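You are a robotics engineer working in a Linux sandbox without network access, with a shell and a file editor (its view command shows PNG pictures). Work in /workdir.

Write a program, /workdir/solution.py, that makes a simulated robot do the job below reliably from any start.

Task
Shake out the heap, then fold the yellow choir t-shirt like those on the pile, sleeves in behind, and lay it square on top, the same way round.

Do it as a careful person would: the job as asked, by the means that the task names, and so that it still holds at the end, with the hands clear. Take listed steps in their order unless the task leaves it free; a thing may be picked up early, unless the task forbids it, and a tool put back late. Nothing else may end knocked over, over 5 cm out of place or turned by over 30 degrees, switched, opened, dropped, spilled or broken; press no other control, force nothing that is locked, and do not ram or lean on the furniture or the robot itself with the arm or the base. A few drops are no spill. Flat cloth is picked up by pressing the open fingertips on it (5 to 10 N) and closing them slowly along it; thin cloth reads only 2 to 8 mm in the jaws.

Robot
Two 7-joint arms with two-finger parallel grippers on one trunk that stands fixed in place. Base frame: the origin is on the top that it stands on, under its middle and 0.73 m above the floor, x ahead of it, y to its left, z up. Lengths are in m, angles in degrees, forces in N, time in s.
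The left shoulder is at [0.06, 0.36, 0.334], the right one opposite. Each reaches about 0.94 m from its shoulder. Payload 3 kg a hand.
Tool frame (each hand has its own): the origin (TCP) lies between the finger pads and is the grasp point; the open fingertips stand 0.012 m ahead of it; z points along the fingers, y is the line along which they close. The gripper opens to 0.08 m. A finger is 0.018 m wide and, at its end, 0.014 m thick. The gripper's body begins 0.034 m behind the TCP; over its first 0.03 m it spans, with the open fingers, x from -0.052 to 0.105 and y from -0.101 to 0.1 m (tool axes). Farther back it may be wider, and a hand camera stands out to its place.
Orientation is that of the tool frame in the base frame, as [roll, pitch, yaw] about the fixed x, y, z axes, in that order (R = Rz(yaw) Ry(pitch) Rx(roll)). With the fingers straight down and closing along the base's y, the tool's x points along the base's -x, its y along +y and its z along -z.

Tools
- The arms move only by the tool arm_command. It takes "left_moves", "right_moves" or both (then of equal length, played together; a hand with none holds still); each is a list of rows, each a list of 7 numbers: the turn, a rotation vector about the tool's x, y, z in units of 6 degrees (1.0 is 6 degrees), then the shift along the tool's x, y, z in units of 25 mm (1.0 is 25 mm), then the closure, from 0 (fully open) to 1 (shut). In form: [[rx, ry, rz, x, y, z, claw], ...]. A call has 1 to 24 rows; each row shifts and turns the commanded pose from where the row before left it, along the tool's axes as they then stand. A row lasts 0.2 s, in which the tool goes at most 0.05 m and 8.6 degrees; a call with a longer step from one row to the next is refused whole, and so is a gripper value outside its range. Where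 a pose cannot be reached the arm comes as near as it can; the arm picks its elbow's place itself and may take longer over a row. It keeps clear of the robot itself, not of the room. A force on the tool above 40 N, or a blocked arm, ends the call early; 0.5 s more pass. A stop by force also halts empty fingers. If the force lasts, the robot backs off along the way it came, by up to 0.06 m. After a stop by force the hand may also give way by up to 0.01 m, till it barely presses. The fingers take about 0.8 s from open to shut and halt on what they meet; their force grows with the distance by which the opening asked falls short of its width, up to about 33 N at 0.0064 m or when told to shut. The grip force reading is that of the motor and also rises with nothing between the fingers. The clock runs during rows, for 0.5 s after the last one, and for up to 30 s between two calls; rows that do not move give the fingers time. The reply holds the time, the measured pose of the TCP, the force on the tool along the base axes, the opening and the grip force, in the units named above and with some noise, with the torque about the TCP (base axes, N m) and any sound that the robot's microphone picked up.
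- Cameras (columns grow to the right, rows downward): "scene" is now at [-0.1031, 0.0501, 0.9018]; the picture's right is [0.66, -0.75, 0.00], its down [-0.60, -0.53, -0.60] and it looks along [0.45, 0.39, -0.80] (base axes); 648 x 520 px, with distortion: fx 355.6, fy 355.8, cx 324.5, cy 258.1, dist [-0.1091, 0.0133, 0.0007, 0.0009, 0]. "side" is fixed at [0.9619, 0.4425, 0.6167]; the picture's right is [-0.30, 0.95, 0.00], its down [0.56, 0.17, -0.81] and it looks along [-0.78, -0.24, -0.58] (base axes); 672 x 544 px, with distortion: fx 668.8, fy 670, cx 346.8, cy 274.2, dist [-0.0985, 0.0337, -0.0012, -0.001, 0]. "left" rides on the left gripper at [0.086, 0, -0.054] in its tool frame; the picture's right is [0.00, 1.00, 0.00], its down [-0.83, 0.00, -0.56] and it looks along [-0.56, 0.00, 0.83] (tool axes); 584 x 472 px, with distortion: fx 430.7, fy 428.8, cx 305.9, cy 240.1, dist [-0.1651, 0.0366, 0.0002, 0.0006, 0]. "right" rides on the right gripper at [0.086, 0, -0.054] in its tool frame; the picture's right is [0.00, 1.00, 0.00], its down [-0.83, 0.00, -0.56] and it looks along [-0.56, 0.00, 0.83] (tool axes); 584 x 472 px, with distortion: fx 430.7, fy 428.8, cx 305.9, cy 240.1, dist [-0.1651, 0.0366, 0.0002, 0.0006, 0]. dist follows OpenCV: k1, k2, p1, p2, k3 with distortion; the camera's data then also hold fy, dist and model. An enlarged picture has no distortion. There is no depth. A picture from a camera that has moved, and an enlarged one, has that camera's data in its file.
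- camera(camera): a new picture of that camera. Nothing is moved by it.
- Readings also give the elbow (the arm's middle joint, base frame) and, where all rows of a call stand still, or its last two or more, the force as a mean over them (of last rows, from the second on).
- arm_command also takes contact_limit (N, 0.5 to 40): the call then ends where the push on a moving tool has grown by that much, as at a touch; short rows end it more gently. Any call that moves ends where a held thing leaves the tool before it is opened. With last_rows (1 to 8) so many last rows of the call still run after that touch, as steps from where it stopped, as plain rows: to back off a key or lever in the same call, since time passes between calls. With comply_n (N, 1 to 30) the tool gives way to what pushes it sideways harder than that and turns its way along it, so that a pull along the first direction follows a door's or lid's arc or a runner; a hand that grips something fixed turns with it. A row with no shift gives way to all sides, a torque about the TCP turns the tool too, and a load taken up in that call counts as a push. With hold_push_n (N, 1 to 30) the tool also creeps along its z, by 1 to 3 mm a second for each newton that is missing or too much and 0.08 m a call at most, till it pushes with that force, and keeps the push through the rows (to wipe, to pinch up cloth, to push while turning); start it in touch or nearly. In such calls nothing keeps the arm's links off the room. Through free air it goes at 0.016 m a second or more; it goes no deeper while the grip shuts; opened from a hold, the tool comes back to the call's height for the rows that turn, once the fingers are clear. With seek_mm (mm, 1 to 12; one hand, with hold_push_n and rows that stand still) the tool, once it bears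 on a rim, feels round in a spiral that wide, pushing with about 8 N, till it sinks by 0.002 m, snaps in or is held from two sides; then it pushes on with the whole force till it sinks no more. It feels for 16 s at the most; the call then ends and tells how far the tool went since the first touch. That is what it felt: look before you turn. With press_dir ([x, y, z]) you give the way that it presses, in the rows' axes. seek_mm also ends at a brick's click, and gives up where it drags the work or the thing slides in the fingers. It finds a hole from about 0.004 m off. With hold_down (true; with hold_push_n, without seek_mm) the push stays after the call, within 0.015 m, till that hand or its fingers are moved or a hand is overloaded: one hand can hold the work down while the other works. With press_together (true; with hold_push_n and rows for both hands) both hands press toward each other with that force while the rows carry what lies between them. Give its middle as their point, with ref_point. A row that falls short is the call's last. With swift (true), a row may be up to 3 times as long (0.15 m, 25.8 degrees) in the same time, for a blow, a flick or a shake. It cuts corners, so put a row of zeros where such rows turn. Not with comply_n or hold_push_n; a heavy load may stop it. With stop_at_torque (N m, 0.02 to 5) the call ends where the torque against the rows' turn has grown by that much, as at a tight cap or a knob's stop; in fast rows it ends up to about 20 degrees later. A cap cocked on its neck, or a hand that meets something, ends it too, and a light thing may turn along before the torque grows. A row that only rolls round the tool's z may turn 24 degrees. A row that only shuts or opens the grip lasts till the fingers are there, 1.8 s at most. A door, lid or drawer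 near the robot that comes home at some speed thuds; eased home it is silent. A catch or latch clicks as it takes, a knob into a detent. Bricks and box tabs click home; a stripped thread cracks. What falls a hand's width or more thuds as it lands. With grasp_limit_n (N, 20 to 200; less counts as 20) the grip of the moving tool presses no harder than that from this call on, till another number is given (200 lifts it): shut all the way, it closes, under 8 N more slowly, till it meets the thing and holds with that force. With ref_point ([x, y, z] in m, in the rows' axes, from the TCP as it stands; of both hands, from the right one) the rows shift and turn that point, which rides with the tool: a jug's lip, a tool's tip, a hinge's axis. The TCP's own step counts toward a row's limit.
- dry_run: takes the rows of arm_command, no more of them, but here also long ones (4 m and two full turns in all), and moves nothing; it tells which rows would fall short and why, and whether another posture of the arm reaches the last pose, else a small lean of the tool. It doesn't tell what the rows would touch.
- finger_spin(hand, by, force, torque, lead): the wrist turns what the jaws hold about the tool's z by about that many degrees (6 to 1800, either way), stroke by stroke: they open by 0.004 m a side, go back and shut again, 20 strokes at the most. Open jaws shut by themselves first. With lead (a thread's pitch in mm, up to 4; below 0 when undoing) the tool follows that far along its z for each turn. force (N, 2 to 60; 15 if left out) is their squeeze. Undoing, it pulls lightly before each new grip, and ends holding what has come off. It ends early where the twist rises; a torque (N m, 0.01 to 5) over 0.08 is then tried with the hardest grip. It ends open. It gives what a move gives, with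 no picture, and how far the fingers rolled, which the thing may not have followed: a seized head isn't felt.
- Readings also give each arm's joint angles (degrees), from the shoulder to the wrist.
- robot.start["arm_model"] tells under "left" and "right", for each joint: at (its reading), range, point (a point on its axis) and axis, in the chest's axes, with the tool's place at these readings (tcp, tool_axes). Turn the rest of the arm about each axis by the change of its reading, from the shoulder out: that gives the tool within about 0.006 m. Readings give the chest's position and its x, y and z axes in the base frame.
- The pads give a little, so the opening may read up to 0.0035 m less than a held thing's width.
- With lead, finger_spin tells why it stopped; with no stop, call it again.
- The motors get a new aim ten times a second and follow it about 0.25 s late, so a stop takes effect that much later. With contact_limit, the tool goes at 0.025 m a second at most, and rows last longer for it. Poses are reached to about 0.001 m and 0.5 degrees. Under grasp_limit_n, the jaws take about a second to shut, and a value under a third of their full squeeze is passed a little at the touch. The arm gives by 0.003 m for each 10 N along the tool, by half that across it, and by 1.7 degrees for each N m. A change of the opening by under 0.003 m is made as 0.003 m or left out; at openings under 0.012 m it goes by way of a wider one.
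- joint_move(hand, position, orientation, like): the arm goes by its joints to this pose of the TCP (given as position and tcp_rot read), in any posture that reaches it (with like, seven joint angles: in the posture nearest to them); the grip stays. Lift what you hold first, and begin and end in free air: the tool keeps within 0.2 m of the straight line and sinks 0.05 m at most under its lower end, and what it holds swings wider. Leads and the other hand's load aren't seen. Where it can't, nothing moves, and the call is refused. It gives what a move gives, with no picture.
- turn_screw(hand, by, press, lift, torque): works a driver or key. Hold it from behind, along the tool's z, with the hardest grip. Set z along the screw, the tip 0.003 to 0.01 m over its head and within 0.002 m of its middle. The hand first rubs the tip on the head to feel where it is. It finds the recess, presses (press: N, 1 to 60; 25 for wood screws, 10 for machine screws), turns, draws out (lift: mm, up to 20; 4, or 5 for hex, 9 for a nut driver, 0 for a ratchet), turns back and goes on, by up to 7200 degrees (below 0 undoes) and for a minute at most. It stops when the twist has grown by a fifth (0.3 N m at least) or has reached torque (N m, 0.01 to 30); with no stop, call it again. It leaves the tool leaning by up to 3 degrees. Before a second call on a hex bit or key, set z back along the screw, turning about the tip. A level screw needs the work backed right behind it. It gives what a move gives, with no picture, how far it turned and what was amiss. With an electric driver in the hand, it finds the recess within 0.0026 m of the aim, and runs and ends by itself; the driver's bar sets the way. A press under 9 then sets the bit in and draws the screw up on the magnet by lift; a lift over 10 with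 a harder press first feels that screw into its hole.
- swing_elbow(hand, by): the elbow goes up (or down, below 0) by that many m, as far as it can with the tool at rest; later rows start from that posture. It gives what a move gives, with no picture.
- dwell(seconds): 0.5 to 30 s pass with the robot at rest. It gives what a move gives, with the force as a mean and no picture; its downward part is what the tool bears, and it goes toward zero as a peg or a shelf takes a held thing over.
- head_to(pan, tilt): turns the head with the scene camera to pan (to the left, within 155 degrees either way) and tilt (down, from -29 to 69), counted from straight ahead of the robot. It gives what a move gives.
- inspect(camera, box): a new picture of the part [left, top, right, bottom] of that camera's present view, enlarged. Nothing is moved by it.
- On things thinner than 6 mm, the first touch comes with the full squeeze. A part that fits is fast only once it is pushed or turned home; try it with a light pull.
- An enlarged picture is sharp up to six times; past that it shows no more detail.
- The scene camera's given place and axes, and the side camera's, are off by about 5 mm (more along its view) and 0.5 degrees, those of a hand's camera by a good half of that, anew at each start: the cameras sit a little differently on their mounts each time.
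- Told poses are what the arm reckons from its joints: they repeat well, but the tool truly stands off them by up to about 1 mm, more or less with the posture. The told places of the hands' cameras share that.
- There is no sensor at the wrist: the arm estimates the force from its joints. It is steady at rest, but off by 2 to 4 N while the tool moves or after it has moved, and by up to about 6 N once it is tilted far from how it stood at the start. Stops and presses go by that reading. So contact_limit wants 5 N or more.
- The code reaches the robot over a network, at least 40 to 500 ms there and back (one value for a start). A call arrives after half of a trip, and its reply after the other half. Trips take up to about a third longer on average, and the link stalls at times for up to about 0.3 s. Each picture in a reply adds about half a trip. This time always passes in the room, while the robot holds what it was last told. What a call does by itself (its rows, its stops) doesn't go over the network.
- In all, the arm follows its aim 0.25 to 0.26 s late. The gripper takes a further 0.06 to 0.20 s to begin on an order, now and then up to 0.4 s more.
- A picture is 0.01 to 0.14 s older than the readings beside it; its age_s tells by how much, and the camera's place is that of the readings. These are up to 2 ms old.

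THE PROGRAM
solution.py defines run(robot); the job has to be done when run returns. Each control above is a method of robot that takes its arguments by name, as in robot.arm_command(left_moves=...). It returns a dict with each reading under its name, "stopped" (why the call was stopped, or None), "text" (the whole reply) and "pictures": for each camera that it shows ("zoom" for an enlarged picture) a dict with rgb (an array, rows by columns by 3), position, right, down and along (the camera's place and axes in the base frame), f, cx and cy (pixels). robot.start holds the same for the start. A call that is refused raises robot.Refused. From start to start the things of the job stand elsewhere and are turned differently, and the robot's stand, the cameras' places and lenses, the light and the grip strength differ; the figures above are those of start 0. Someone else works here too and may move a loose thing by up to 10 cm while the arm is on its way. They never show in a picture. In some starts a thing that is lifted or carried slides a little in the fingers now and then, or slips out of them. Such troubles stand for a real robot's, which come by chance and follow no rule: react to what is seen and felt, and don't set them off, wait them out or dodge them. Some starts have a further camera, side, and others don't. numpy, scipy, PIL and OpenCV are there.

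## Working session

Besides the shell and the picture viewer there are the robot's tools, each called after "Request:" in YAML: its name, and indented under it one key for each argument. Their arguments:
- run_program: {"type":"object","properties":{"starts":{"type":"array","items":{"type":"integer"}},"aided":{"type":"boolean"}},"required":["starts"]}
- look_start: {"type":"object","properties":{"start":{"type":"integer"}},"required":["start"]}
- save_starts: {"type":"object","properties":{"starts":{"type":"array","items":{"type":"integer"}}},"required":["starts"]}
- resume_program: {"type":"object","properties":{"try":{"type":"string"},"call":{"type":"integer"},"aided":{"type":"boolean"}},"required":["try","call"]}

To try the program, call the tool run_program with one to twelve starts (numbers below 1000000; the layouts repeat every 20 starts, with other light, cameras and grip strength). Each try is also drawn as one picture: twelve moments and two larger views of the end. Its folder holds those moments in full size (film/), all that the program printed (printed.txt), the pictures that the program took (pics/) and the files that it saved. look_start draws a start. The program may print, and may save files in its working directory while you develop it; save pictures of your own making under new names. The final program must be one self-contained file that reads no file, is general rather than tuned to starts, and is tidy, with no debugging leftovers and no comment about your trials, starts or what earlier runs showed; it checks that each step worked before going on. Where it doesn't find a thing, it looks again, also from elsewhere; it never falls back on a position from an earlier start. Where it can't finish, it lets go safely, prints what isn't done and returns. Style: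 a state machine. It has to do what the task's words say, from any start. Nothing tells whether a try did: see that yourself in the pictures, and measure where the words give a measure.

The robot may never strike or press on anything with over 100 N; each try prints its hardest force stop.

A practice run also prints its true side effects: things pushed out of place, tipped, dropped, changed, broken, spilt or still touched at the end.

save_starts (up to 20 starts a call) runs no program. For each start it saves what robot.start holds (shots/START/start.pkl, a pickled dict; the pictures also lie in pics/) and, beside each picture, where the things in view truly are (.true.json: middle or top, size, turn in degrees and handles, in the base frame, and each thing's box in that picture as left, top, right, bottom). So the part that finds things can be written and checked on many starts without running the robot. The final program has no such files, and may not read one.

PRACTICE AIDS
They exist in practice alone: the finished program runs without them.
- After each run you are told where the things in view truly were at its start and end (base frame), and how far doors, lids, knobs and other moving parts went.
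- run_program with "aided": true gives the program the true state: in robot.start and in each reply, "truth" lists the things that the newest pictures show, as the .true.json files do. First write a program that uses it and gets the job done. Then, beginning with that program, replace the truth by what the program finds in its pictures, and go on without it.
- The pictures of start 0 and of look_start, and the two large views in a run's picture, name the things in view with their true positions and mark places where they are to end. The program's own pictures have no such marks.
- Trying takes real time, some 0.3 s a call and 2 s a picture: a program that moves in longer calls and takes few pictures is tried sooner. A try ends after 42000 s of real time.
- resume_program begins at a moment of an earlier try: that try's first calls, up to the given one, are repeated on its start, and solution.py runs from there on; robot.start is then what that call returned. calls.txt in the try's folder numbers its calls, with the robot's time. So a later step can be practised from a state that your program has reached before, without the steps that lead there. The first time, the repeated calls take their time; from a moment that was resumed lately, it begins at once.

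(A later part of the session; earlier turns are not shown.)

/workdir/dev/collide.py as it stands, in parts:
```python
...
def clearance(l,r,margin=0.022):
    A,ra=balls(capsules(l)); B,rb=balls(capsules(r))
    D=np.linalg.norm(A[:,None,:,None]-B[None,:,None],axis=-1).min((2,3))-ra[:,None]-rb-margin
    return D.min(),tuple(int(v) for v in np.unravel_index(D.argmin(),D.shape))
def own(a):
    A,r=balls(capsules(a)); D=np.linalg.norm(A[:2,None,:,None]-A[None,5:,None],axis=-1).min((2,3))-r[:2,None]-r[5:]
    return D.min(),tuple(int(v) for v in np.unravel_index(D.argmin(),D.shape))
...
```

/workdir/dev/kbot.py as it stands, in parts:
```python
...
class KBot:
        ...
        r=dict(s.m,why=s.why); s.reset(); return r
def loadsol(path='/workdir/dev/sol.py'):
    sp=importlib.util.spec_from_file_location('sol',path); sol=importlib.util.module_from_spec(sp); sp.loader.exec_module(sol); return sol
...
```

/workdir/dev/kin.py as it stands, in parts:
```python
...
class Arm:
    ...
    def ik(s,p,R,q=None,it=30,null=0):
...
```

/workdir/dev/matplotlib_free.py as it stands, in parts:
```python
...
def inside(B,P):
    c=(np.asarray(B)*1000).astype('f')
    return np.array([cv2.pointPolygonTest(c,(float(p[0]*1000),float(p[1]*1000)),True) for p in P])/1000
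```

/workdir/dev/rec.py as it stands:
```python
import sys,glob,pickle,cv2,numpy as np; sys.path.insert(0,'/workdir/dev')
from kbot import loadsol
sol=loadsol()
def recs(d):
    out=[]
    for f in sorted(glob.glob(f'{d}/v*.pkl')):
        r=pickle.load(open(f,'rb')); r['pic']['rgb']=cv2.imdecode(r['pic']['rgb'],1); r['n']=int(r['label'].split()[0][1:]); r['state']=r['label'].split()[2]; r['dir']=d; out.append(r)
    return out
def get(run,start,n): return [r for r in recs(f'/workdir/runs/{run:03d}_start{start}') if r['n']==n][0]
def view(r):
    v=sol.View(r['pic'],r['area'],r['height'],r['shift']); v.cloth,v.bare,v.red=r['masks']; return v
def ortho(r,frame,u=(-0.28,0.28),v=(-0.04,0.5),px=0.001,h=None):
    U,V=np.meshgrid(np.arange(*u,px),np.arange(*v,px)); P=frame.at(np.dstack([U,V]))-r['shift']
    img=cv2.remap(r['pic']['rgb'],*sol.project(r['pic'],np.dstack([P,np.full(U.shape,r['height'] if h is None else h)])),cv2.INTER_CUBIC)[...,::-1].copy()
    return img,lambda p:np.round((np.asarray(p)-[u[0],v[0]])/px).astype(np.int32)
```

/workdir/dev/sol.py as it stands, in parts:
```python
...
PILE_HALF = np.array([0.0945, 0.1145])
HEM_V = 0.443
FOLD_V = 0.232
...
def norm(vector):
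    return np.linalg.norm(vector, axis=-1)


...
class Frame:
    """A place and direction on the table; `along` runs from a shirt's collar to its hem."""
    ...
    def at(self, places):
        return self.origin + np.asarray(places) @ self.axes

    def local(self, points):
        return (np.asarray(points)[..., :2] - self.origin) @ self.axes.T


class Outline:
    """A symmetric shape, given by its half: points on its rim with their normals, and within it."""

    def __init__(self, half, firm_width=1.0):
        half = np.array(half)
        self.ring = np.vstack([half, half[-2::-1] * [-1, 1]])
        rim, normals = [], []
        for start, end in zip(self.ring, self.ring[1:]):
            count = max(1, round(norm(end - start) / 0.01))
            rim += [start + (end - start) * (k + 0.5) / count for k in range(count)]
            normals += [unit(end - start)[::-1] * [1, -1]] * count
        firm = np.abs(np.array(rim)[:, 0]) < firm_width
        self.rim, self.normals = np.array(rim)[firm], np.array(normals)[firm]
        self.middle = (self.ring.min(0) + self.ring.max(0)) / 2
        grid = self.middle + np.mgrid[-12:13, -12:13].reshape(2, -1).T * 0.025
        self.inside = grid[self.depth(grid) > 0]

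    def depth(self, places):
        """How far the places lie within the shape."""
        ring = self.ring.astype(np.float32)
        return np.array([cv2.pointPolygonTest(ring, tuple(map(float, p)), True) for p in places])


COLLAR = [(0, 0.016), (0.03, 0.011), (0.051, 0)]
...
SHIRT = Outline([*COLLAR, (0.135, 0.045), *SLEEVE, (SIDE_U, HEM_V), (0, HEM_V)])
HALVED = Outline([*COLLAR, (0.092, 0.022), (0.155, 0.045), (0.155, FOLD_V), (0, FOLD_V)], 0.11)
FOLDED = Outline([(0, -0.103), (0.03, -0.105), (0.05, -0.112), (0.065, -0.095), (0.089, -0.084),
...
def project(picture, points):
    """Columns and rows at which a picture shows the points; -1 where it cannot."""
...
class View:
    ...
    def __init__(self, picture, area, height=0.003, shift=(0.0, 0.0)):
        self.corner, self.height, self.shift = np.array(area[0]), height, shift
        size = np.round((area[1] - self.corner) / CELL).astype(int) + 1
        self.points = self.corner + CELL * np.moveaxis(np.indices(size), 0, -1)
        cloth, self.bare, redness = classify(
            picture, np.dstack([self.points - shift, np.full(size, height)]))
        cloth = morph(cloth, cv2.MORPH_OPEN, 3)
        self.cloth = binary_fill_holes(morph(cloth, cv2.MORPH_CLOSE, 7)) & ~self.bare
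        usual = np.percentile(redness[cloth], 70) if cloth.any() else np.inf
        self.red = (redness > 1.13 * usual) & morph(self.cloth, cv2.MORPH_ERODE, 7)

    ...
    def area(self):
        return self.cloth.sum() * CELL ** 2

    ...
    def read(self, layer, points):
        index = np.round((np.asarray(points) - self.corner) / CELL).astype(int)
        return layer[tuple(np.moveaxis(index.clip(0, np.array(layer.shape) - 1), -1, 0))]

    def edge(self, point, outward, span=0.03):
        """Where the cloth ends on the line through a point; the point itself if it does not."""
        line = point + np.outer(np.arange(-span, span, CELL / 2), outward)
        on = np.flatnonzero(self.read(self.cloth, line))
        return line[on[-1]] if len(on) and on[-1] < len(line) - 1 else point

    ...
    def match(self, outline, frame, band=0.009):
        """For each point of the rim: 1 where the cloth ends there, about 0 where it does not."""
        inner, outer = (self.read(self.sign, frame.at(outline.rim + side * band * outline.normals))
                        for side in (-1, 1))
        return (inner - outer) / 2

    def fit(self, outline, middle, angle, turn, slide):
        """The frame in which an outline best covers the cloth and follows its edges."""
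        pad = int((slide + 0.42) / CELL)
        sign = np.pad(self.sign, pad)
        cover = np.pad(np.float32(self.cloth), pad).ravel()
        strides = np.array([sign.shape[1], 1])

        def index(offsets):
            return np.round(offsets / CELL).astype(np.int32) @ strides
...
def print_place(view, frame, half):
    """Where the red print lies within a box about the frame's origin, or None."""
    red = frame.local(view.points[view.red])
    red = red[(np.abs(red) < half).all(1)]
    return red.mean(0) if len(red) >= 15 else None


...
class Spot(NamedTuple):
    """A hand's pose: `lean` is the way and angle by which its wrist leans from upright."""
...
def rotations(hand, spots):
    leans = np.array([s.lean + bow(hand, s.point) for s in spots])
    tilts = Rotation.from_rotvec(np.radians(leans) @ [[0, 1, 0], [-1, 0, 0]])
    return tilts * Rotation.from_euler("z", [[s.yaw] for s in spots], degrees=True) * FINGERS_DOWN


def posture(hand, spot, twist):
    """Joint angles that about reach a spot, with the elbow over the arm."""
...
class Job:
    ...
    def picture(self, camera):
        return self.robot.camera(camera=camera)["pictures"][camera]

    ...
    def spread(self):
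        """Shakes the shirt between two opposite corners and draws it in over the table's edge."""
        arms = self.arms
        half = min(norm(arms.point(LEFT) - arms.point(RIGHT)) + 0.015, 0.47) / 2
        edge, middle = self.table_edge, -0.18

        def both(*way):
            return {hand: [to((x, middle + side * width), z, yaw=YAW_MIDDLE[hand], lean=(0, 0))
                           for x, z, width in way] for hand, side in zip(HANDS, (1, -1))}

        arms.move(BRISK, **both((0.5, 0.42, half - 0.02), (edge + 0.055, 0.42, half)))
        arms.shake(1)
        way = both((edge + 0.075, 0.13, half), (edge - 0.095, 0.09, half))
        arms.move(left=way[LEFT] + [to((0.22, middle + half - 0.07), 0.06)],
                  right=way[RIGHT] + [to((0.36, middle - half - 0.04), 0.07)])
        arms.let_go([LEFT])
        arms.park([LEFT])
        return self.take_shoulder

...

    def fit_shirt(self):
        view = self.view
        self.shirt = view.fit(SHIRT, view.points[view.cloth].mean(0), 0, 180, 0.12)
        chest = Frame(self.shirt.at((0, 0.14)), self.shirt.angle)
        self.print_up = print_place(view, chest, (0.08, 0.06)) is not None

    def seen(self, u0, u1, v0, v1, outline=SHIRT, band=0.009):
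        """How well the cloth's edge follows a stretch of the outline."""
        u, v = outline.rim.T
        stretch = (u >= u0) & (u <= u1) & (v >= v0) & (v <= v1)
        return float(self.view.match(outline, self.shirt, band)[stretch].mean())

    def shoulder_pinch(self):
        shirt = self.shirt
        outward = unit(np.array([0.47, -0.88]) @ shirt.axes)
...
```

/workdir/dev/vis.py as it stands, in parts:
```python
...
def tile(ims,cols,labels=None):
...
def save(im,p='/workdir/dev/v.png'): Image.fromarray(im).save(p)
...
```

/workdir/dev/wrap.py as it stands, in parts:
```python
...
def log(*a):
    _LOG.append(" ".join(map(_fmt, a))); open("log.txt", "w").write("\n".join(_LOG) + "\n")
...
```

View /workdir/dev/v.png

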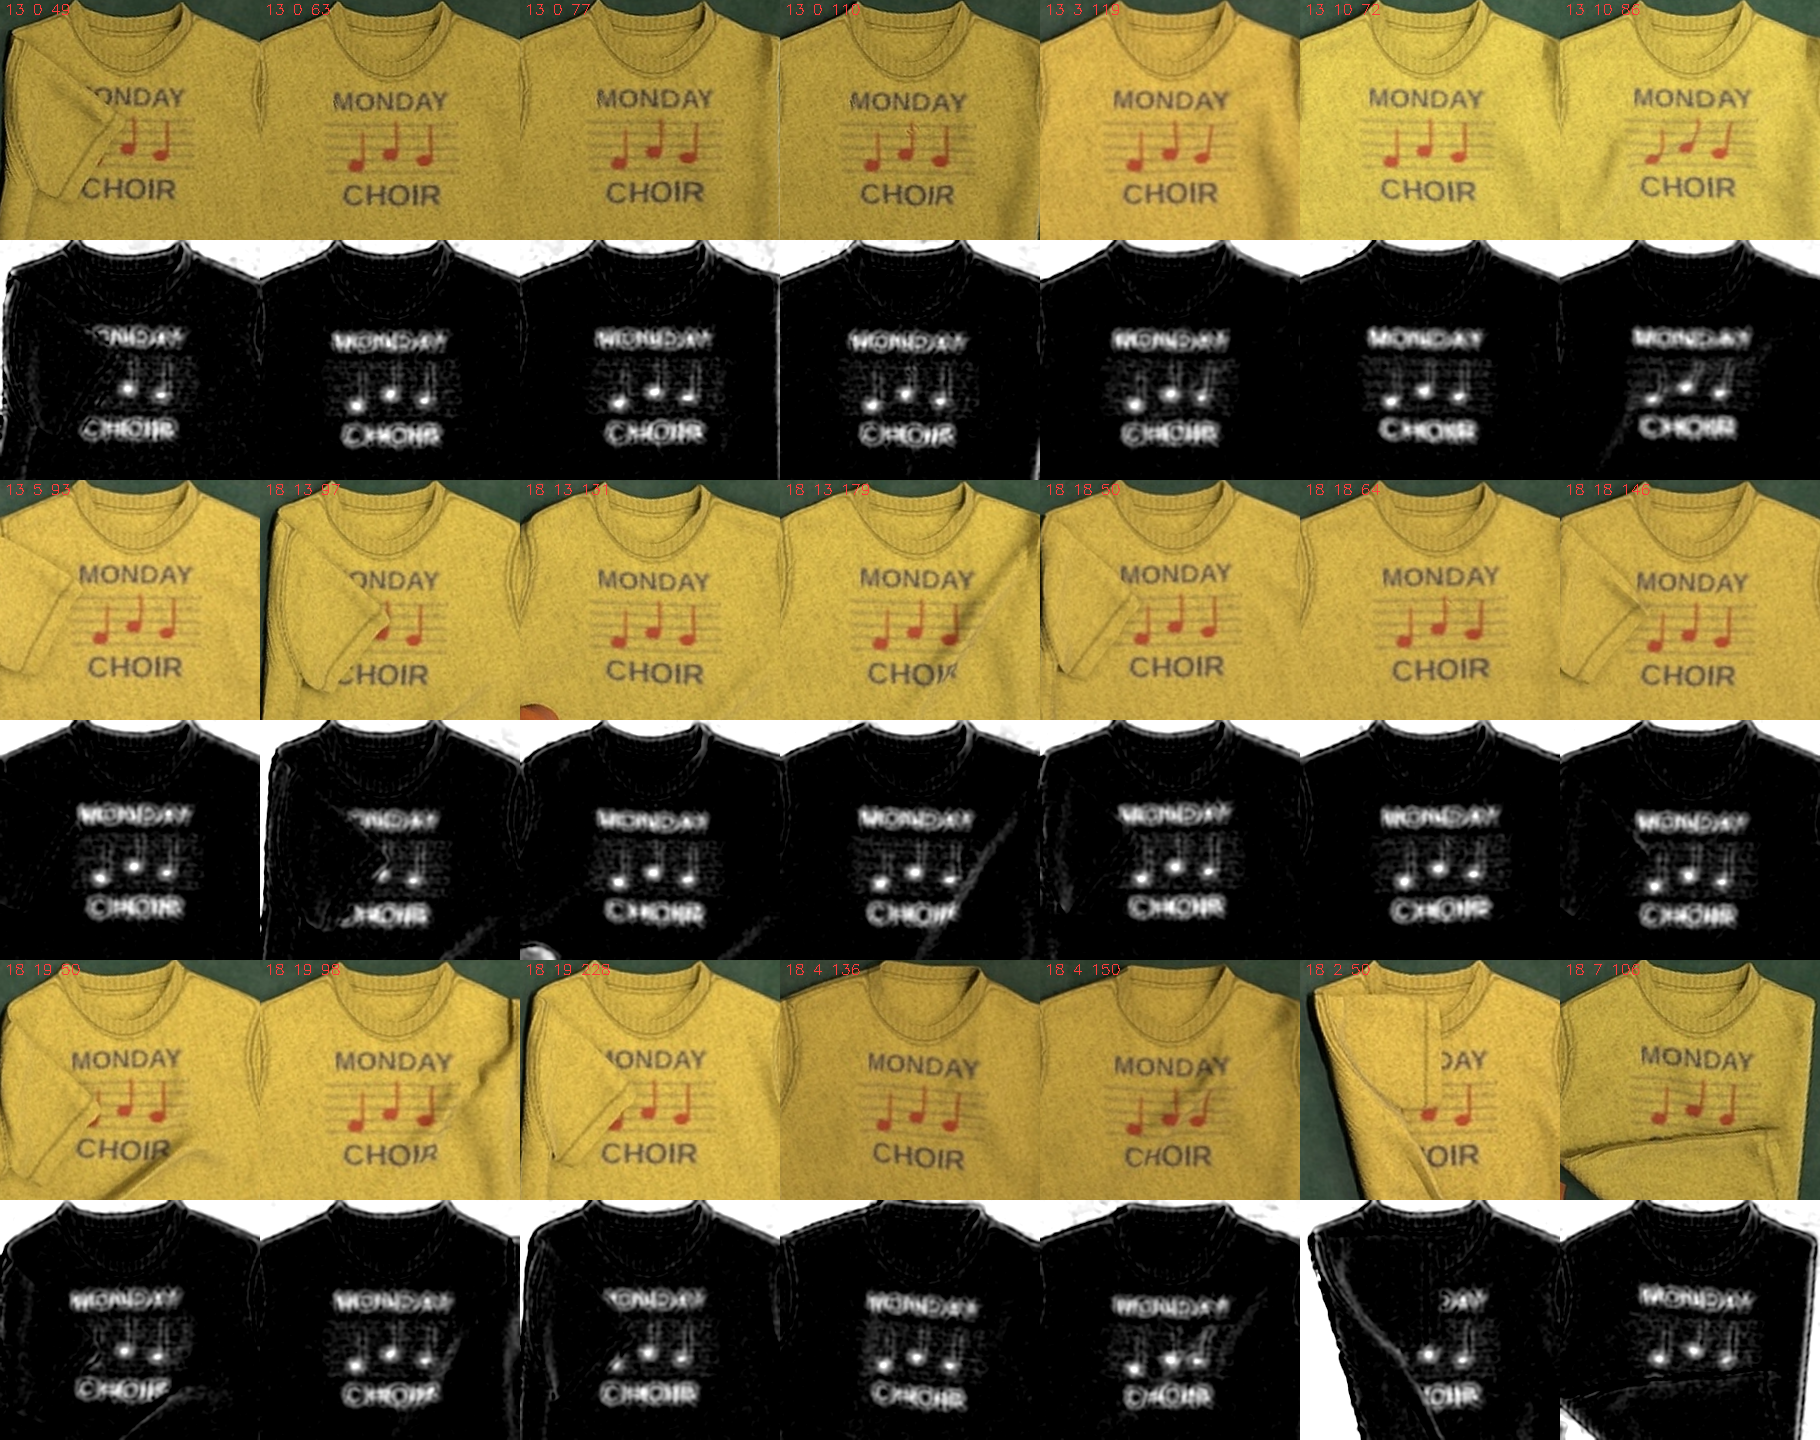

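```bash
cd /workdir; cat > dev/ink.py <<'E'
import sys; sys.path.insert(0,'/workdir/dev')
from rec import *
from vis import tile,save
import copy
S=sol
def part(keep,ins,mid=0.05):
    o=copy.copy(S.SHIRT); k=keep(*o.rim.T); o.rim,o.normals=o.rim[k],o.normals[k]; o.inside=o.inside[ins(*o.inside.T)]; o.middle=np.array([0,mid]); return o
Y=part(lambda u,v:(v<0.2)&(abs(u)<0.135),lambda u,v:(v<0.2)&(abs(u)<0.135))
L=[(13,0,49),(13,0,63),(13,0,77),(13,0,110),(13,3,119),(13,10,72),(13,10,86),(13,5,93),(18,13,97),(18,13,131),(18,13,179),(18,18,50),(18,18,64),(18,18,146),(18,19,50),(18,19,98),(18,19,228),(18,4,136),(18,4,150),(18,2,50),(18,13,165)]
ims=[];labs=[]
def lines(img):
    L=np.log(img[...,:2].astype(np.float32).sum(-1)+10)
    out=[]
    y,x=np.mgrid[-14:15,-14:15]
    for a in np.radians(np.arange(0,180,10)):
        s,t=x*np.cos(a)+y*np.sin(a),y*np.cos(a)-x*np.sin(a); k=np.exp(-s**2/(2*7**2)-t**2/(2*1.3**2)); k/=k.sum(); k2=np.exp(-s**2/(2*7**2)-t**2/(2*2.2**2)); k2/=k2.sum()
        out.append(cv2.filter2D(L,-1,np.float32(k2-k)))
    return np.max(out,0)
for run,st,n in L:
    r=get(run,st,n); v=view(r); f=v.fit(S.SHIRT,v.points[v.cloth].mean(0),0,180,0.12); g=v.fit(Y,f.at(Y.middle),f.angle,10,0.03)
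    img,px=ortho(r,g,(-0.13,0.13),(0.0,0.24)); img=img[...,::-1].copy()
    E=lines(img); m=np.clip(E*6000,0,255).astype(np.uint8)
    res=[E[70:200,a:b] for a,b in ((35,65),(200,228))]
    print(run,st,n,[f'{np.percentile(e,95)*1000:.1f} {np.median(e)*1000:.1f} r{np.percentile(e,95)/np.median(e):.1f}' for e in res])
    ims.append(np.vstack([img,np.dstack([m]*3)])); labs.append(f'{run} {st} {n}')
save(tile(ims,7,labs))
E
rm -f dev/v.png; python dev/ink.py
```

```text
13 0 49 ['14.8 4.3 r3.4', '8.0 4.4 r1.8']
13 0 63 ['8.6 4.3 r2.0', '8.1 4.4 r1.9']
13 0 77 ['8.2 4.4 r1.9', '8.7 4.5 r2.0']
13 0 110 ['9.7 4.6 r2.1', '7.7 4.2 r1.8']
13 3 119 ['7.8 3.7 r2.1', '7.5 3.6 r2.1']
13 10 72 ['8.2 3.7 r2.2', '6.3 3.5 r1.8']
13 10 86 ['9.1 3.7 r2.5', '6.3 3.3 r1.9']
13 5 93 ['18.8 4.2 r4.4', '7.4 3.7 r2.0']
18 13 97 ['10.7 3.5 r3.0', '7.1 3.6 r2.0']
18 13 131 ['7.2 3.6 r2.0', '7.3 3.7 r2.0']
18 13 179 ['7.0 3.7 r1.9', '11.3 4.3 r2.6']
18 18 50 ['17.0 3.5 r4.9', '7.1 3.6 r2.0']
18 18 64 ['6.7 3.4 r1.9', '9.7 3.8 r2.6']
18 18 146 ['16.1 3.8 r4.2', '6.4 3.3 r1.9']
18 19 50 ['10.5 3.5 r3.0', '7.1 3.6 r2.0']
18 19 98 ['7.8 3.8 r2.1', '19.5 4.3 r4.5']
18 19 228 ['12.5 3.3 r3.8', '6.7 3.5 r1.9']
18 4 136 ['6.6 3.5 r1.9', '9.3 3.7 r2.5']
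18 4 150 ['7.6 3.6 r2.1', '6.4 3.5 r1.8']
18 2 50 ['249.0 5.3 r46.9', '7.4 4.1 r1.8']
18 13 165 ['7.1 3.7 r1.9', '8.9 3.8 r2.3']
```

View /workdir/dev/v.png

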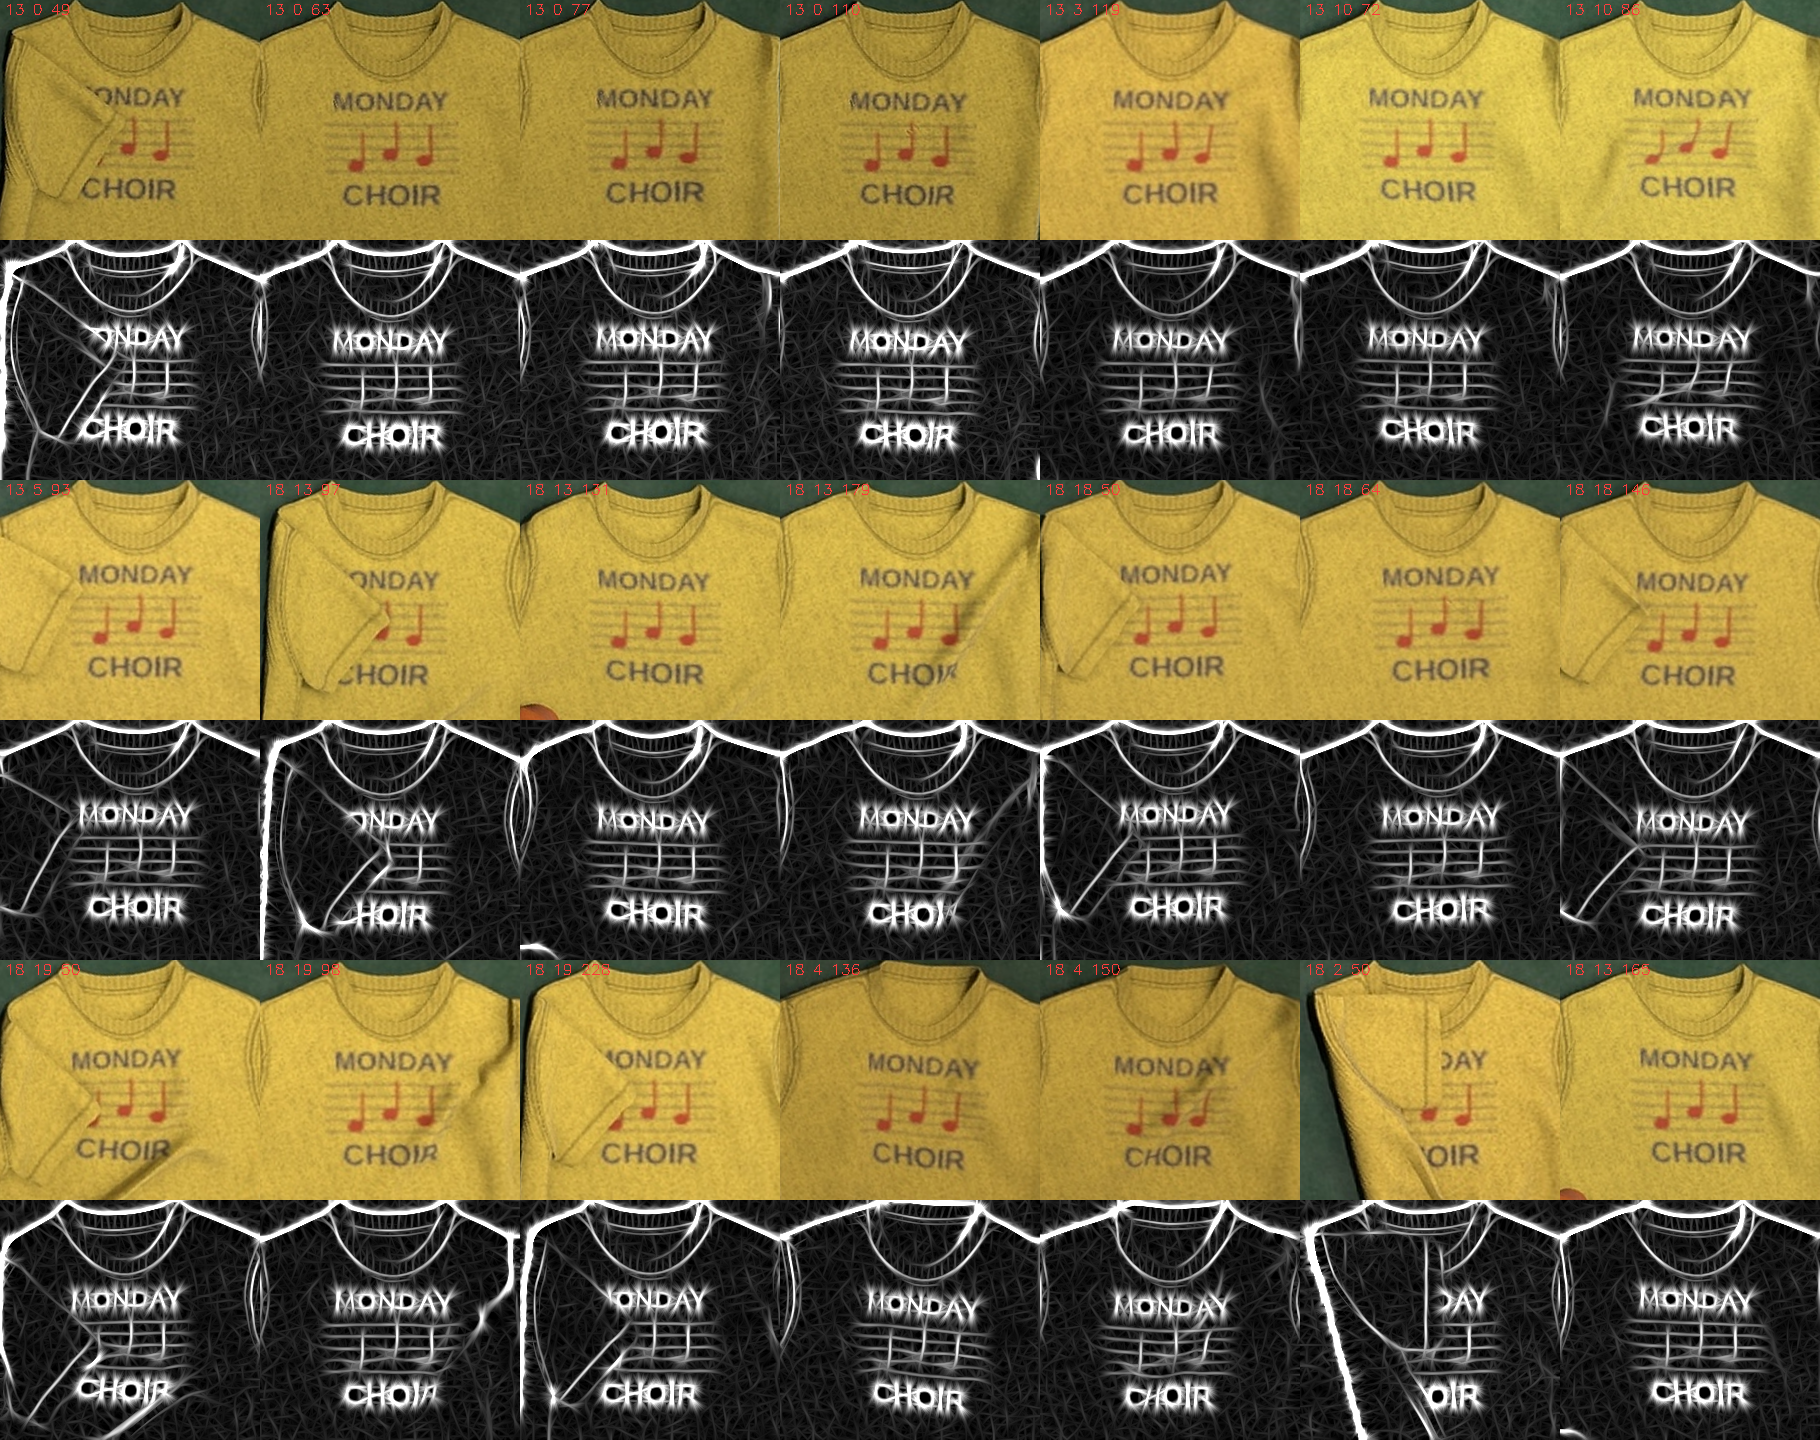

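```bash
cd /workdir; cp dev/sol.py dev/sol_018.py; python - <<'E'
import re
p='dev/sol.py'; s=open(p).read()
def rep(a,b,n=1):
    global s
    assert s.count(a)==n,(s.count(a),a)
    s=s.replace(a,b)
rep('HEM_V = 0.443','HEM_V = 0.438')
rep('''    """A symmetric shape, given by its half: points on its rim with their normals, and within it."""

    def __init__(self, half, firm_width=1.0):''','''    """A symmetric shape, given by its half: points within it, and on the firm part of its rim."""

    def __init__(self, half, firm_within=(1.0, 1.0)):''')
rep('firm = np.abs(np.array(rim)[:, 0]) < firm_width','firm = (np.abs(rim) < firm_within).all(1)')
rep('''HALVED = Outline([*COLLAR, (0.092, 0.022), (0.155, 0.045), (0.155, FOLD_V), (0, FOLD_V)], 0.11)''',
'''YOKE = Outline([*COLLAR, (0.135, 0.045), (0.135, 0.2), (0, 0.2)], (0.134, 0.1))
HALVED = Outline([*COLLAR, (0.092, 0.022), (0.155, 0.045), (0.155, FOLD_V), (0, FOLD_V)], (0.11, 1))''')
rep('''        self.corner, self.height, self.shift = np.array(area[0]), height, shift
''','''        self.picture, self.height, self.shift = picture, height, shift
        self.corner = np.array(area[0])
''')
rep('''    def fit(self, outline, middle, angle, turn, slide):''','''    def seam(self, frame, side):
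        """How much a seam, as of a sleeve, stands out of the grain on one side of a shirt's chest."""
        places = np.moveaxis(np.mgrid[58:104, 48:222], 0, -1) * (0.001 * side, 0.001)
        points = np.dstack([frame.at(places) - self.shift, np.full(places.shape[:2], self.height)])
        patch = cv2.remap(self.picture["rgb"], *project(self.picture, points), cv2.INTER_CUBIC)
        shade = np.log(patch[..., :2].sum(-1, dtype=np.float32) + 10)
        responses = []
        for angle in range(0, 180, 10):
            across, along = Frame((0, 0), angle).local(np.mgrid[-14:15, -14:15].T).T
            wide, thin = (np.exp(-(along / 7) ** 2 / 2 - (across / s) ** 2 / 2) for s in (2.2, 1.3))
            responses.append(cv2.filter2D(shade, -1, wide / wide.sum() - thin / thin.sum()))
        lines = np.max(responses, 0)[12:-12, 12:-12]
        return float(np.median(lines.max(1)) / np.median(lines))

    def fit(self, outline, middle, angle, turn, slide):''')
rep('''    def fit_shirt(self):
        view = self.view
        self.shirt = view.fit(SHIRT, view.points[view.cloth].mean(0), 0, 180, 0.12)
        chest = Frame(self.shirt.at((0, 0.14)), self.shirt.angle)
        self.print_up = print_place(view, chest, (0.08, 0.06)) is not None
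''','''    def fit_shirt(self):
        """Finds how the shirt lies; tells how well its collar and shoulders are seen."""
        view = self.view
        middle = view.points[view.cloth].mean(0)
        whole = view.fit(SHIRT, middle, 0, 180, 0.12)
        yokes = [view.fit(YOKE, whole.at(YOKE.middle), whole.angle, 10, 0.03),
                 view.fit(YOKE, middle, 0, 180, 0.22)]
        seen = [view.match(YOKE, yoke).mean() for yoke in yokes]
        best = int(seen[1] > seen[0] + 0.2)
        self.shirt = yokes[best] if seen[best] > 0.75 else whole
        chest = Frame(self.shirt.at((0, 0.14)), self.shirt.angle)
        self.print_up = print_place(view, chest, (0.08, 0.06)) is not None
        return seen[best]
''')
open(p,'w').write(s)
E
cat > dev/judge.py <<'E'
import sys; sys.path.insert(0,'/workdir/dev')
from rec import *
S=sol
class J(S.Job):
    def __init__(s): pass
for d in [x for a in sys.argv[1:] for x in sorted(glob.glob(f'/workdir/runs/{a}*'))]:
    for r in recs(d):
        if r['state'] in ('take_shoulder','assess','choose_holds') and r['area'][0][0]==0.06:
            v=view(r); j=J(); j.view=v
            if v.area<0.04: continue
            m=j.fit_shirt(); g=j.shirt; ok=S.norm(g.local(r['truth']['neck'])-(0,0.02))<0.045 if r['truth'] else -1
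            out=f"{d.split('/')[-1].replace('_start','/'):>6s} {r['n']:3d} {r['state'][-8:][:2]} a{v.area*1000:3.0f} {'OK ' if ok else '---'} m{m:.2f} ang{g.angle:4.0f} up{int(j.print_up)}"
            if r['state']=='assess' and m>0.75:
                hem=[g.local(v.edge(g.at((u,0.438)),g.along,0.05))[1] for u in (-0.11,-0.06,0,0.06,0.11)]
                sides=[[g.local(v.edge(g.at((s*0.157,vv)),s*g.across,0.06))[0] for vv in (0.12,0.232,0.33,0.40)] for s in (-1,1)]
                out+=f" at{np.round(g.origin,2).tolist()} seam {v.seam(g,-1):.1f} {v.seam(g,1):.1f} hem{np.round(np.array(hem)*1000).astype(int)} sides{np.round(np.array(sides)*1000).astype(int).tolist()} open {r['truth']['lies_open'] if r['truth'] else ''}"
            print(out)
E
python dev/judge.py 013 018 > /tmp/j.txt; grep " as " /tmp/j.txt; grep " sh " /tmp/j.txt | awk '{printf "%s | ", $0; if (NR%3==0) print ""}'
```

```text
 013/0  49 as a118 OK  m0.97 ang -76 up1 at[0.33, 0.03] seam 8.1 2.1 hem[399 410 421 430 433] sides[[-129, -137, -142, -174], [193, 155, 136, 120]] open 0.8
 013/0  63 as a138 OK  m1.00 ang -74 up1 at[0.3, 0.04] seam 2.3 2.4 hem[444 442 443 444 447] sides[[-191, -164, -135, -157], [173, 160, 156, 144]] open 0.91
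 013/0  77 as a129 OK  m1.00 ang -82 up1 at[0.35, 0.04] seam 2.2 2.2 hem[448 444 444 442 444] sides[[-157, -157, -148, -143], [129, 131, 132, 141]] open 0.85
 013/0 110 as a127 OK  m1.00 ang -71 up1 at[0.33, 0.0] seam 2.4 2.3 hem[442 440 435 437 424] sides[[-157, -155, -152, -151], [141, 126, 122, 127]] open 0.84
 013/1  71 as a 91 OK  m1.00 ang -72 up1 at[0.32, 0.01] seam 13.8 2.1 hem[438 438 438 438 400] sides[[-157, -130, -157, -157], [139, 118, 113, 132]] open 0.6
013/10  72 as a116 OK  m1.00 ang -77 up1 at[0.35, 0.01] seam 2.6 2.2 hem[438 438 438 438 390] sides[[-157, -160, -144, -157], [144, 153, 151, 157]] open 0.78
013/10  86 as a112 OK  m0.98 ang -82 up1 at[0.36, 0.04] seam 2.9 2.2 hem[438 438 438 438 438] sides[[-157, -156, -137, -157], [140, 137, 141, 157]] open 0.75
 013/3 119 as a130 OK  m1.00 ang -77 up1 at[0.34, 0.01] seam 2.4 2.2 hem[440 437 439 438 440] sides[[-213, -158, -140, -154], [146, 134, 148, 136]] open 0.89
 013/5  93 as a112 OK  m1.00 ang -84 up1 at[0.39, -0.03] seam 8.7 2.4 hem[438 438 438 388 388] sides[[-146, -150, -141, -157], [165, 155, 156, 157]] open 0.77
018/13  97 as a117 OK  m0.93 ang -76 up1 at[0.31, -0.01] seam 16.9 2.4 hem[413 421 430 438 440] sides[[-120, -126, -127, -144], [157, 150, 131, 116]] open 0.79
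018/13 131 as a123 OK  m1.00 ang -69 up1 at[0.24, -0.03] seam 2.3 2.8 hem[434 434 437 437 439] sides[[-143, -157, -100, -137], [181, 168, 165, 160]] open 0.87
018/13 165 as a126 OK  m1.00 ang -79 up1 at[0.29, -0.03] seam 2.2 2.4 hem[441 436 436 437 439] sides[[-187, -107, -157, -117], [156, 163, 175, 167]] open 0.86
018/13 179 as a133 OK  m1.00 ang -82 up1 at[0.34, 0.0] seam 2.4 3.9 hem[448 446 442 441 439] sides[[-157, -152, -123, -137], [142, 150, 165, 169]] open 0.88
018/18  50 as a119 OK  m1.00 ang -86 up1 at[0.33, 0.03] seam 10.2 2.2 hem[438 410 426 429 428] sides[[-127, -138, -118, -98], [205, 158, 156, 149]] open 0.84
018/18  64 as a126 OK  m0.98 ang -84 up1 at[0.33, 0.03] seam 2.1 2.8 hem[440 436 433 429 427] sides[[-157, -148, -109, -117], [141, 147, 150, 158]] open 0.86
018/18  78 as a123 OK  m0.92 ang -86 up1 at[0.36, 0.03] seam 2.4 3.9 hem[438 437 435 429 426] sides[[-157, -144, -128, -128], [112, 134, 154, 171]] open 0.82
018/18 112 as a113 OK  m1.00 ang -80 up1 at[0.33, -0.02] seam 2.4 2.3 hem[436 430 426 414 438] sides[[-157, -150, -134, -129], [116, 109, 121, 105]] open 0.77
018/18 146 as a123 OK  m1.00 ang -82 up1 at[0.33, 0.03] seam 9.5 2.2 hem[408 412 426 436 433] sides[[-138, -153, -115, -125], [202, 159, 152, 141]] open 0.87
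018/18 180 as a 62 --- m0.63 ang -42 up1
018/19  50 as a119 OK  m0.97 ang -64 up1 at[0.28, -0.03] seam 10.1 2.5 hem[438 404 416 424 438] sides[[-129, -145, -205, -157], [157, 132, 105, 157]] open 0.8
018/19  84 as a124 OK  m1.00 ang -83 up1 at[0.32, -0.01] seam 2.5 2.2 hem[440 438 433 432 426] sides[[-157, -157, -98, -123], [138, 144, 156, 160]] open 0.86
018/19  98 as a133 OK  m1.00 ang -79 up1 at[0.33, 0.02] seam 2.6 4.0 hem[440 438 433 430 424] sides[[-157, -161, -131, -147], [135, 147, 163, 156]] open 0.89
018/19 112 as a122 OK  m1.00 ang -84 up1 at[0.34, 0.02] seam 2.6 2.5 hem[441 438 433 432 430] sides[[-157, -157, -121, -131], [125, 114, 131, 143]] open 0.82
018/19 126 as a123 OK  m1.00 ang -82 up1 at[0.34, 0.03] seam 2.6 2.2 hem[443 439 435 433 431] sides[[-157, -160, -127, -138], [120, 105, 125, 148]] open 0.82
018/19 171 as a102 OK  m0.98 ang-132 up0 at[0.46, -0.05] seam 8.9 7.6 hem[438 438 438 438 390] sides[[-157, -105, -157, -157], [157, 145, 122, 101]] open 0.7
018/19 228 as a120 OK  m0.97 ang -82 up1 at[0.31, 0.03] seam 10.7 2.3 hem[438 421 431 441 444] sides[[-125, -134, -98, -105], [157, 152, 147, 140]] open 0.82
 018/2  50 as a 90 OK  m0.93 ang -98 up1 at[0.32, -0.02] seam 60.1 2.1 hem[438 438 425 419 438] sides[[-157, -157, -157, -157], [157, 145, 118, 97]] open 0.62
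 018/2  95 as a 46 OK  m0.88 ang -84 up1 at[0.31, -0.02] seam 6.8 24.2 hem[438 438 438 438 438] sides[[-109, -103, -157, -108], [157, 157, 157, 157]] open 0.33
 018/2 170 as a 92 OK  m0.73 ang -24 up1
 018/2 204 as a 85 OK  m0.82 ang -86 up1 at[0.37, 0.02] seam 3.0 20.4 hem[438 438 438 438 438] sides[[-159, -192, -138, -145], [179, 157, 157, 157]] open 0.61
 018/4  53 as a 84 OK  m0.92 ang -98 up1 at[0.33, -0.01] seam 40.8 5.2 hem[438 438 419 402 438] sides[[-98, -157, -157, -157], [157, 126, 98, 157]] open 0.57
 018/4  87 as a 52 --- m0.72 ang-156 up0
 018/4 136 as a124 OK  m0.77 ang -74 up1 at[0.28, 0.0] seam 2.1 2.4 hem[413 418 429 429 445] sides[[-157, -137, -112, -134], [150, 146, 140, 125]] open 0.82
 018/4 150 as a130 OK  m0.95 ang -81 up1 at[0.35, 0.03] seam 2.5 2.1 hem[430 432 432 435 439] sides[[-157, -155, -138, -157], [135, 132, 141, 144]] open 0.86
 018/7  50 as a 92 OK  m0.87 ang-114 up1 at[0.45, -0.08] seam 10.9 14.4 hem[438 438 397 438 438] sides[[-183, -113, -157, -157], [160, 133, 157, 157]] open 0.64
 018/7 106 as a 84 OK  m0.97 ang -74 up1 at[0.32, -0.03] seam 17.7 17.1 hem[438 438 438 438 438] sides[[-157, -100, -157, -157], [116, 108, 106, 101]] open 0.56
 013/0  37 sh a 93 OK  m1.00 ang-126 up0 |  013/0  98 sh a 86 OK  m1.00 ang-109 up1 |  013/1  37 sh a 78 --- m0.62 ang -37 up0 | 
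 013/1  59 sh a 83 OK  m1.00 ang-116 up1 |  013/1  92 sh a 82 --- m0.83 ang-176 up1 | 013/10  37 sh a 70 OK  m0.72 ang 148 up0 | 
013/10  60 sh a 87 OK  m1.00 ang-124 up1 | 013/10 107 sh a 71 OK  m0.78 ang-105 up1 |  013/3  37 sh a 97 --- m0.63 ang  18 up0 | 
 013/3  62 sh a 80 OK  m0.90 ang-104 up0 |  013/3  84 sh a 99 --- m0.70 ang 110 up0 |  013/3 107 sh a 97 OK  m1.00 ang-118 up1 | 
 013/5  37 sh a 74 --- m0.77 ang-120 up0 |  013/5  59 sh a 98 --- m0.77 ang   4 up0 |  013/5  81 sh a 92 OK  m1.00 ang-120 up0 | 
 013/8  37 sh a100 OK  m0.98 ang 164 up1 |  013/8  60 sh a 73 --- m0.77 ang-128 up0 |  013/8  83 sh a 64 --- m0.68 ang 152 up0 | 
 013/8 105 sh a 80 --- m0.73 ang  71 up0 |  013/8 127 sh a 92 OK  m0.93 ang 156 up0 | 018/13  37 sh a 95 OK  m1.00 ang-100 up0 | 
018/13  62 sh a 87 --- m0.60 ang  82 up0 | 018/13  84 sh a 93 OK  m1.00 ang-121 up0 | 018/13 118 sh a 86 --- m0.77 ang-146 up0 | 
018/13 152 sh a 86 --- m0.75 ang -42 up1 | 018/18  37 sh a 89 OK  m1.00 ang-122 up0 | 018/18  99 sh a 89 OK  m1.00 ang-115 up1 | 
018/18 133 sh a 82 OK  m1.00 ang-115 up0 | 018/18 167 sh a 85 --- m0.70 ang -48 up1 | 018/18 201 sh a 93 OK  m0.83 ang-120 up1 | 
018/19  37 sh a 87 OK  m1.00 ang-120 up0 | 018/19  71 sh a 94 OK  m1.00 ang-118 up1 | 018/19 158 sh a 82 --- m0.42 ang-120 up0 | 
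018/19 193 sh a 91 OK  m1.00 ang 164 up1 | 018/19 215 sh a 90 OK  m1.00 ang-126 up0 |  018/2  37 sh a 91 OK  m1.00 ang-101 up0 | 
 018/2  82 sh a 71 --- m0.68 ang  53 up0 |  018/2 157 sh a 80 --- m0.42 ang-118 up0 |  018/2 191 sh a 81 --- m0.75 ang  60 up0 | 
 018/4  40 sh a 83 OK  m0.97 ang -94 up0 |  018/4  74 sh a 62 --- m0.73 ang  72 up0 |  018/4 123 sh a 93 OK  m0.83 ang-110 up1 | 
 018/7  37 sh a 62 OK  m0.93 ang-114 up0 |  018/7  71 sh a 99 --- m0.60 ang  21 up1 |  018/7  93 sh a 83 OK  m1.00 ang-118 up1 | 
 018/7 138 sh a 42 --- m0.53 ang  80 up0 |  018/7 160 sh a112 OK  m0.70 ang  17 up1 |  018/7 182 sh a 43 OK  m0.57 ang -84 up0 | 
 018/7 230 sh a 93 --- m0.63 ang 110 up0 | 
```

```bash
cd /workdir; grep -n "def seam\|^YOKE\|def fit_shirt\|HEM_V =\|sleeves_behind\|relays" dev/sol.py; diff <(cat dev/sol_018.py) dev/sol.py | head -80
```

```text
39:HEM_V = 0.438
117:YOKE = Outline([*COLLAR, (0.135, 0.045), (0.135, 0.2), (0, 0.2)], (0.134, 0.1))
227:    def seam(self, frame, side):
548:        self.sleeves_behind = False  # no sleeve can have come to lie on the print
549:        self.relays = 0
747:        self.sleeves_behind = False
816:        self.relays = 0
819:    def fit_shirt(self):
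890:        if not self.relays:
896:            end = SHOULDER_HOLD[0] if self.relays else 0.088
901:        self.sleeves_behind = self.print_up and self.relays > 0
915:        if placed and self.print_up and self.sleeves_behind and self.lies_flat():
919:        if self.relays < 3 and self.seen(0.0, 0.2, 0.3, 0.5, band=0.03) > 0.5:
936:        self.relays += 1
39c39
< HEM_V = 0.443
---
> HEM_V = 0.438
92c92
<     """A symmetric shape, given by its half: points on its rim with their normals, and within it."""
---
>     """A symmetric shape, given by its half: points within it, and on the firm part of its rim."""
94c94
<     def __init__(self, half, firm_width=1.0):
---
>     def __init__(self, half, firm_within=(1.0, 1.0)):
102c102
<         firm = np.abs(np.array(rim)[:, 0]) < firm_width
---
>         firm = (np.abs(rim) < firm_within).all(1)
117c117,118
< HALVED = Outline([*COLLAR, (0.092, 0.022), (0.155, 0.045), (0.155, FOLD_V), (0, FOLD_V)], 0.11)
---
> YOKE = Outline([*COLLAR, (0.135, 0.045), (0.135, 0.2), (0, 0.2)], (0.134, 0.1))
> HALVED = Outline([*COLLAR, (0.092, 0.022), (0.155, 0.045), (0.155, FOLD_V), (0, FOLD_V)], (0.11, 1))
167c168,169
<         self.corner, self.height, self.shift = np.array(area[0]), height, shift
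---
>         self.picture, self.height, self.shift = picture, height, shift
>         self.corner = np.array(area[0])
224a227,240
>     def seam(self, frame, side):
>         """How much a seam, as of a sleeve, stands out of the grain on one side of a shirt's chest."""
>         places = np.moveaxis(np.mgrid[58:104, 48:222], 0, -1) * (0.001 * side, 0.001)
>         points = np.dstack([frame.at(places) - self.shift, np.full(places.shape[:2], self.height)])
>         patch = cv2.remap(self.picture["rgb"], *project(self.picture, points), cv2.INTER_CUBIC)
>         shade = np.log(patch[..., :2].sum(-1, dtype=np.float32) + 10)
>         responses = []
>         for angle in range(0, 180, 10):
>             across, along = Frame((0, 0), angle).local(np.mgrid[-14:15, -14:15].T).T
>             wide, thin = (np.exp(-(along / 7) ** 2 / 2 - (across / s) ** 2 / 2) for s in (2.2, 1.3))
>             responses.append(cv2.filter2D(shade, -1, wide / wide.sum() - thin / thin.sum()))
>         lines = np.max(responses, 0)[12:-12, 12:-12]
>         return float(np.median(lines.max(1)) / np.median(lines))
> 
803a820
>         """Finds how the shirt lies; tells how well its collar and shoulders are seen."""
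805c822,828
<         self.shirt = view.fit(SHIRT, view.points[view.cloth].mean(0), 0, 180, 0.12)
---
>         middle = view.points[view.cloth].mean(0)
>         whole = view.fit(SHIRT, middle, 0, 180, 0.12)
>         yokes = [view.fit(YOKE, whole.at(YOKE.middle), whole.angle, 10, 0.03),
>                  view.fit(YOKE, middle, 0, 180, 0.22)]
>         seen = [view.match(YOKE, yoke).mean() for yoke in yokes]
>         best = int(seen[1] > seen[0] + 0.2)
>         self.shirt = yokes[best] if seen[best] > 0.75 else whole
807a831
>         return seen[best]
```

```bash
cd /workdir; cat > dev/afeas.py <<'E'
from kbot import *
from multiprocessing import Pool
sol=loadsol()
def place(a,h,spot,tw):
    q=np.radians(sol.posture(h,spot,tw)); M=sol.rotations(h,[spot])[0].as_matrix(); a.q,e,er,P=a.ik(spot.point,M,q=q,it=60); return e
def one(args):
    c,h,sl,tw=args; b=KBot(0); f=sol.Frame(c,h); out=[]
    for z in (0.012,0.11,0.3):
        for hand,s in (('left',1),('right',-1)):
            sp=sol.Spot(np.r_[f.at((0,s*0.128)),z],h-90-s*90 if s==1 else h,s*sl*f.along,0.03) if 0 else sol.Spot(np.r_[f.at((0,s*0.128)),z],(h-180) if s==1 else h,s*sl*f.along,0.03)
            place(b.arm[hand],hand,sp,tw[hand])
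        out.append(min(collide.clearance(b.arm['left'],b.arm['right'])[0],collide.own(b.arm['left'])[0],collide.own(b.arm['right'])[0]))
    return min(out)
if __name__=='__main__':
    H=[-45,-35,-25,-15,-5,10,30,150,170,185,195,205,215,225]
    with Pool(2) as p:
        for sl,tw in ((0,dict(left=0,right=0)),(15,dict(left=0,right=0)),(15,dict(left=20,right=20)),(15,dict(left=-20,right=-20))):
            print('slant',sl,tw,H)
            for c in ((0.34,-0.02),(0.39,-0.07),(0.33,-0.09),(0.43,-0.15),(0.42,-0.25)):
                print(c,(np.array(p.map(one,[(c,h,sl,tw) for h in H]))*1000).round().astype(int))
E
cd dev; python afeas.py
```

```text
slant 0 {'left': 0, 'right': 0} [-45, -35, -25, -15, -5, 10, 30, 150, 170, 185, 195, 205, 215, 225]
(0.34, -0.02) [-55 -55 -45 -25  -5  24  54  49  17 -12 -30 -47 -52 -51]
(0.39, -0.07) [-69 -69 -54 -29  -7  25  55  35   0 -29 -46 -51 -48 -51]
(0.33, -0.09) [-68 -58 -38 -15   8  14  14  37   5 -23 -39 -47 -45 -45]
(0.43, -0.15) [-100  -92  -61  -29   -2   28   49   14  -23  -47  -50  -48  -48  -36]
(0.42, -0.25) [-109  -77  -62  -50  -38  -18   33  -11  -42  -45  -45  -41  -31  -21]
slant 15 {'left': 0, 'right': 0} [-45, -35, -25, -15, -5, 10, 30, 150, 170, 185, 195, 205, 215, 225]
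(0.34, -0.02) [-11   8  32  56  82  84  43  81 109  75  51  31   9  -4]
(0.39, -0.07) [-46 -16  15  45  78  54  52 131  89  53  33  11  -3  -6]
(0.33, -0.09) [-20  11  37  68  46  41 -24 135  96  64  45  26  15   8]
(0.43, -0.15) [-78 -39  -2  40  46  43  54 107  61  31  11   0   0  -2]
(0.42, -0.25) [-79 -30  -1  16 -15 -24  40  79  41  18  11  13  10  10]
slant 15 {'left': 20, 'right': 20} [-45, -35, -25, -15, -5, 10, 30, 150, 170, 185, 195, 205, 215, 225]
(0.34, -0.02) [ -1  20  43  69  92  62  11  55 109  81  59  38  16   1]
(0.39, -0.07) [-31   4  32  65  81  28  62 129  94  61  39  18   2  -6]
(0.33, -0.09) [ -1  25  55  67  33  41  48 126  92  63  46  28  17   9]
(0.43, -0.15) [-77 -39  10  57  24  25  55 107  67  37  16   3  -2  -4]
(0.42, -0.25) [-79 -30   1  17  48  48  40  76  42  19  11  11  10  10]
slant 15 {'left': -20, 'right': -20} [-45, -35, -25, -15, -5, 10, 30, 150, 170, 185, 195, 205, 215, 225]
(0.34, -0.02) [-18  -4  22  44  73  92  57  87 107  69  43  21   2  -7]
(0.39, -0.07) [-57 -37  -2  26  59  71  50 132  84  45  24   4  -6 -11]
(0.33, -0.09) [-37  -9  21  50  65  41 -24 130 100  65  45  24  14   8]
(0.43, -0.15) [-82 -42 -13  23  61  44   3 107  56  23   6  -2   1   1]
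(0.42, -0.25) [-79 -31   0  17 -15 -24 -24  82  41  17  11   6   1   2]
```

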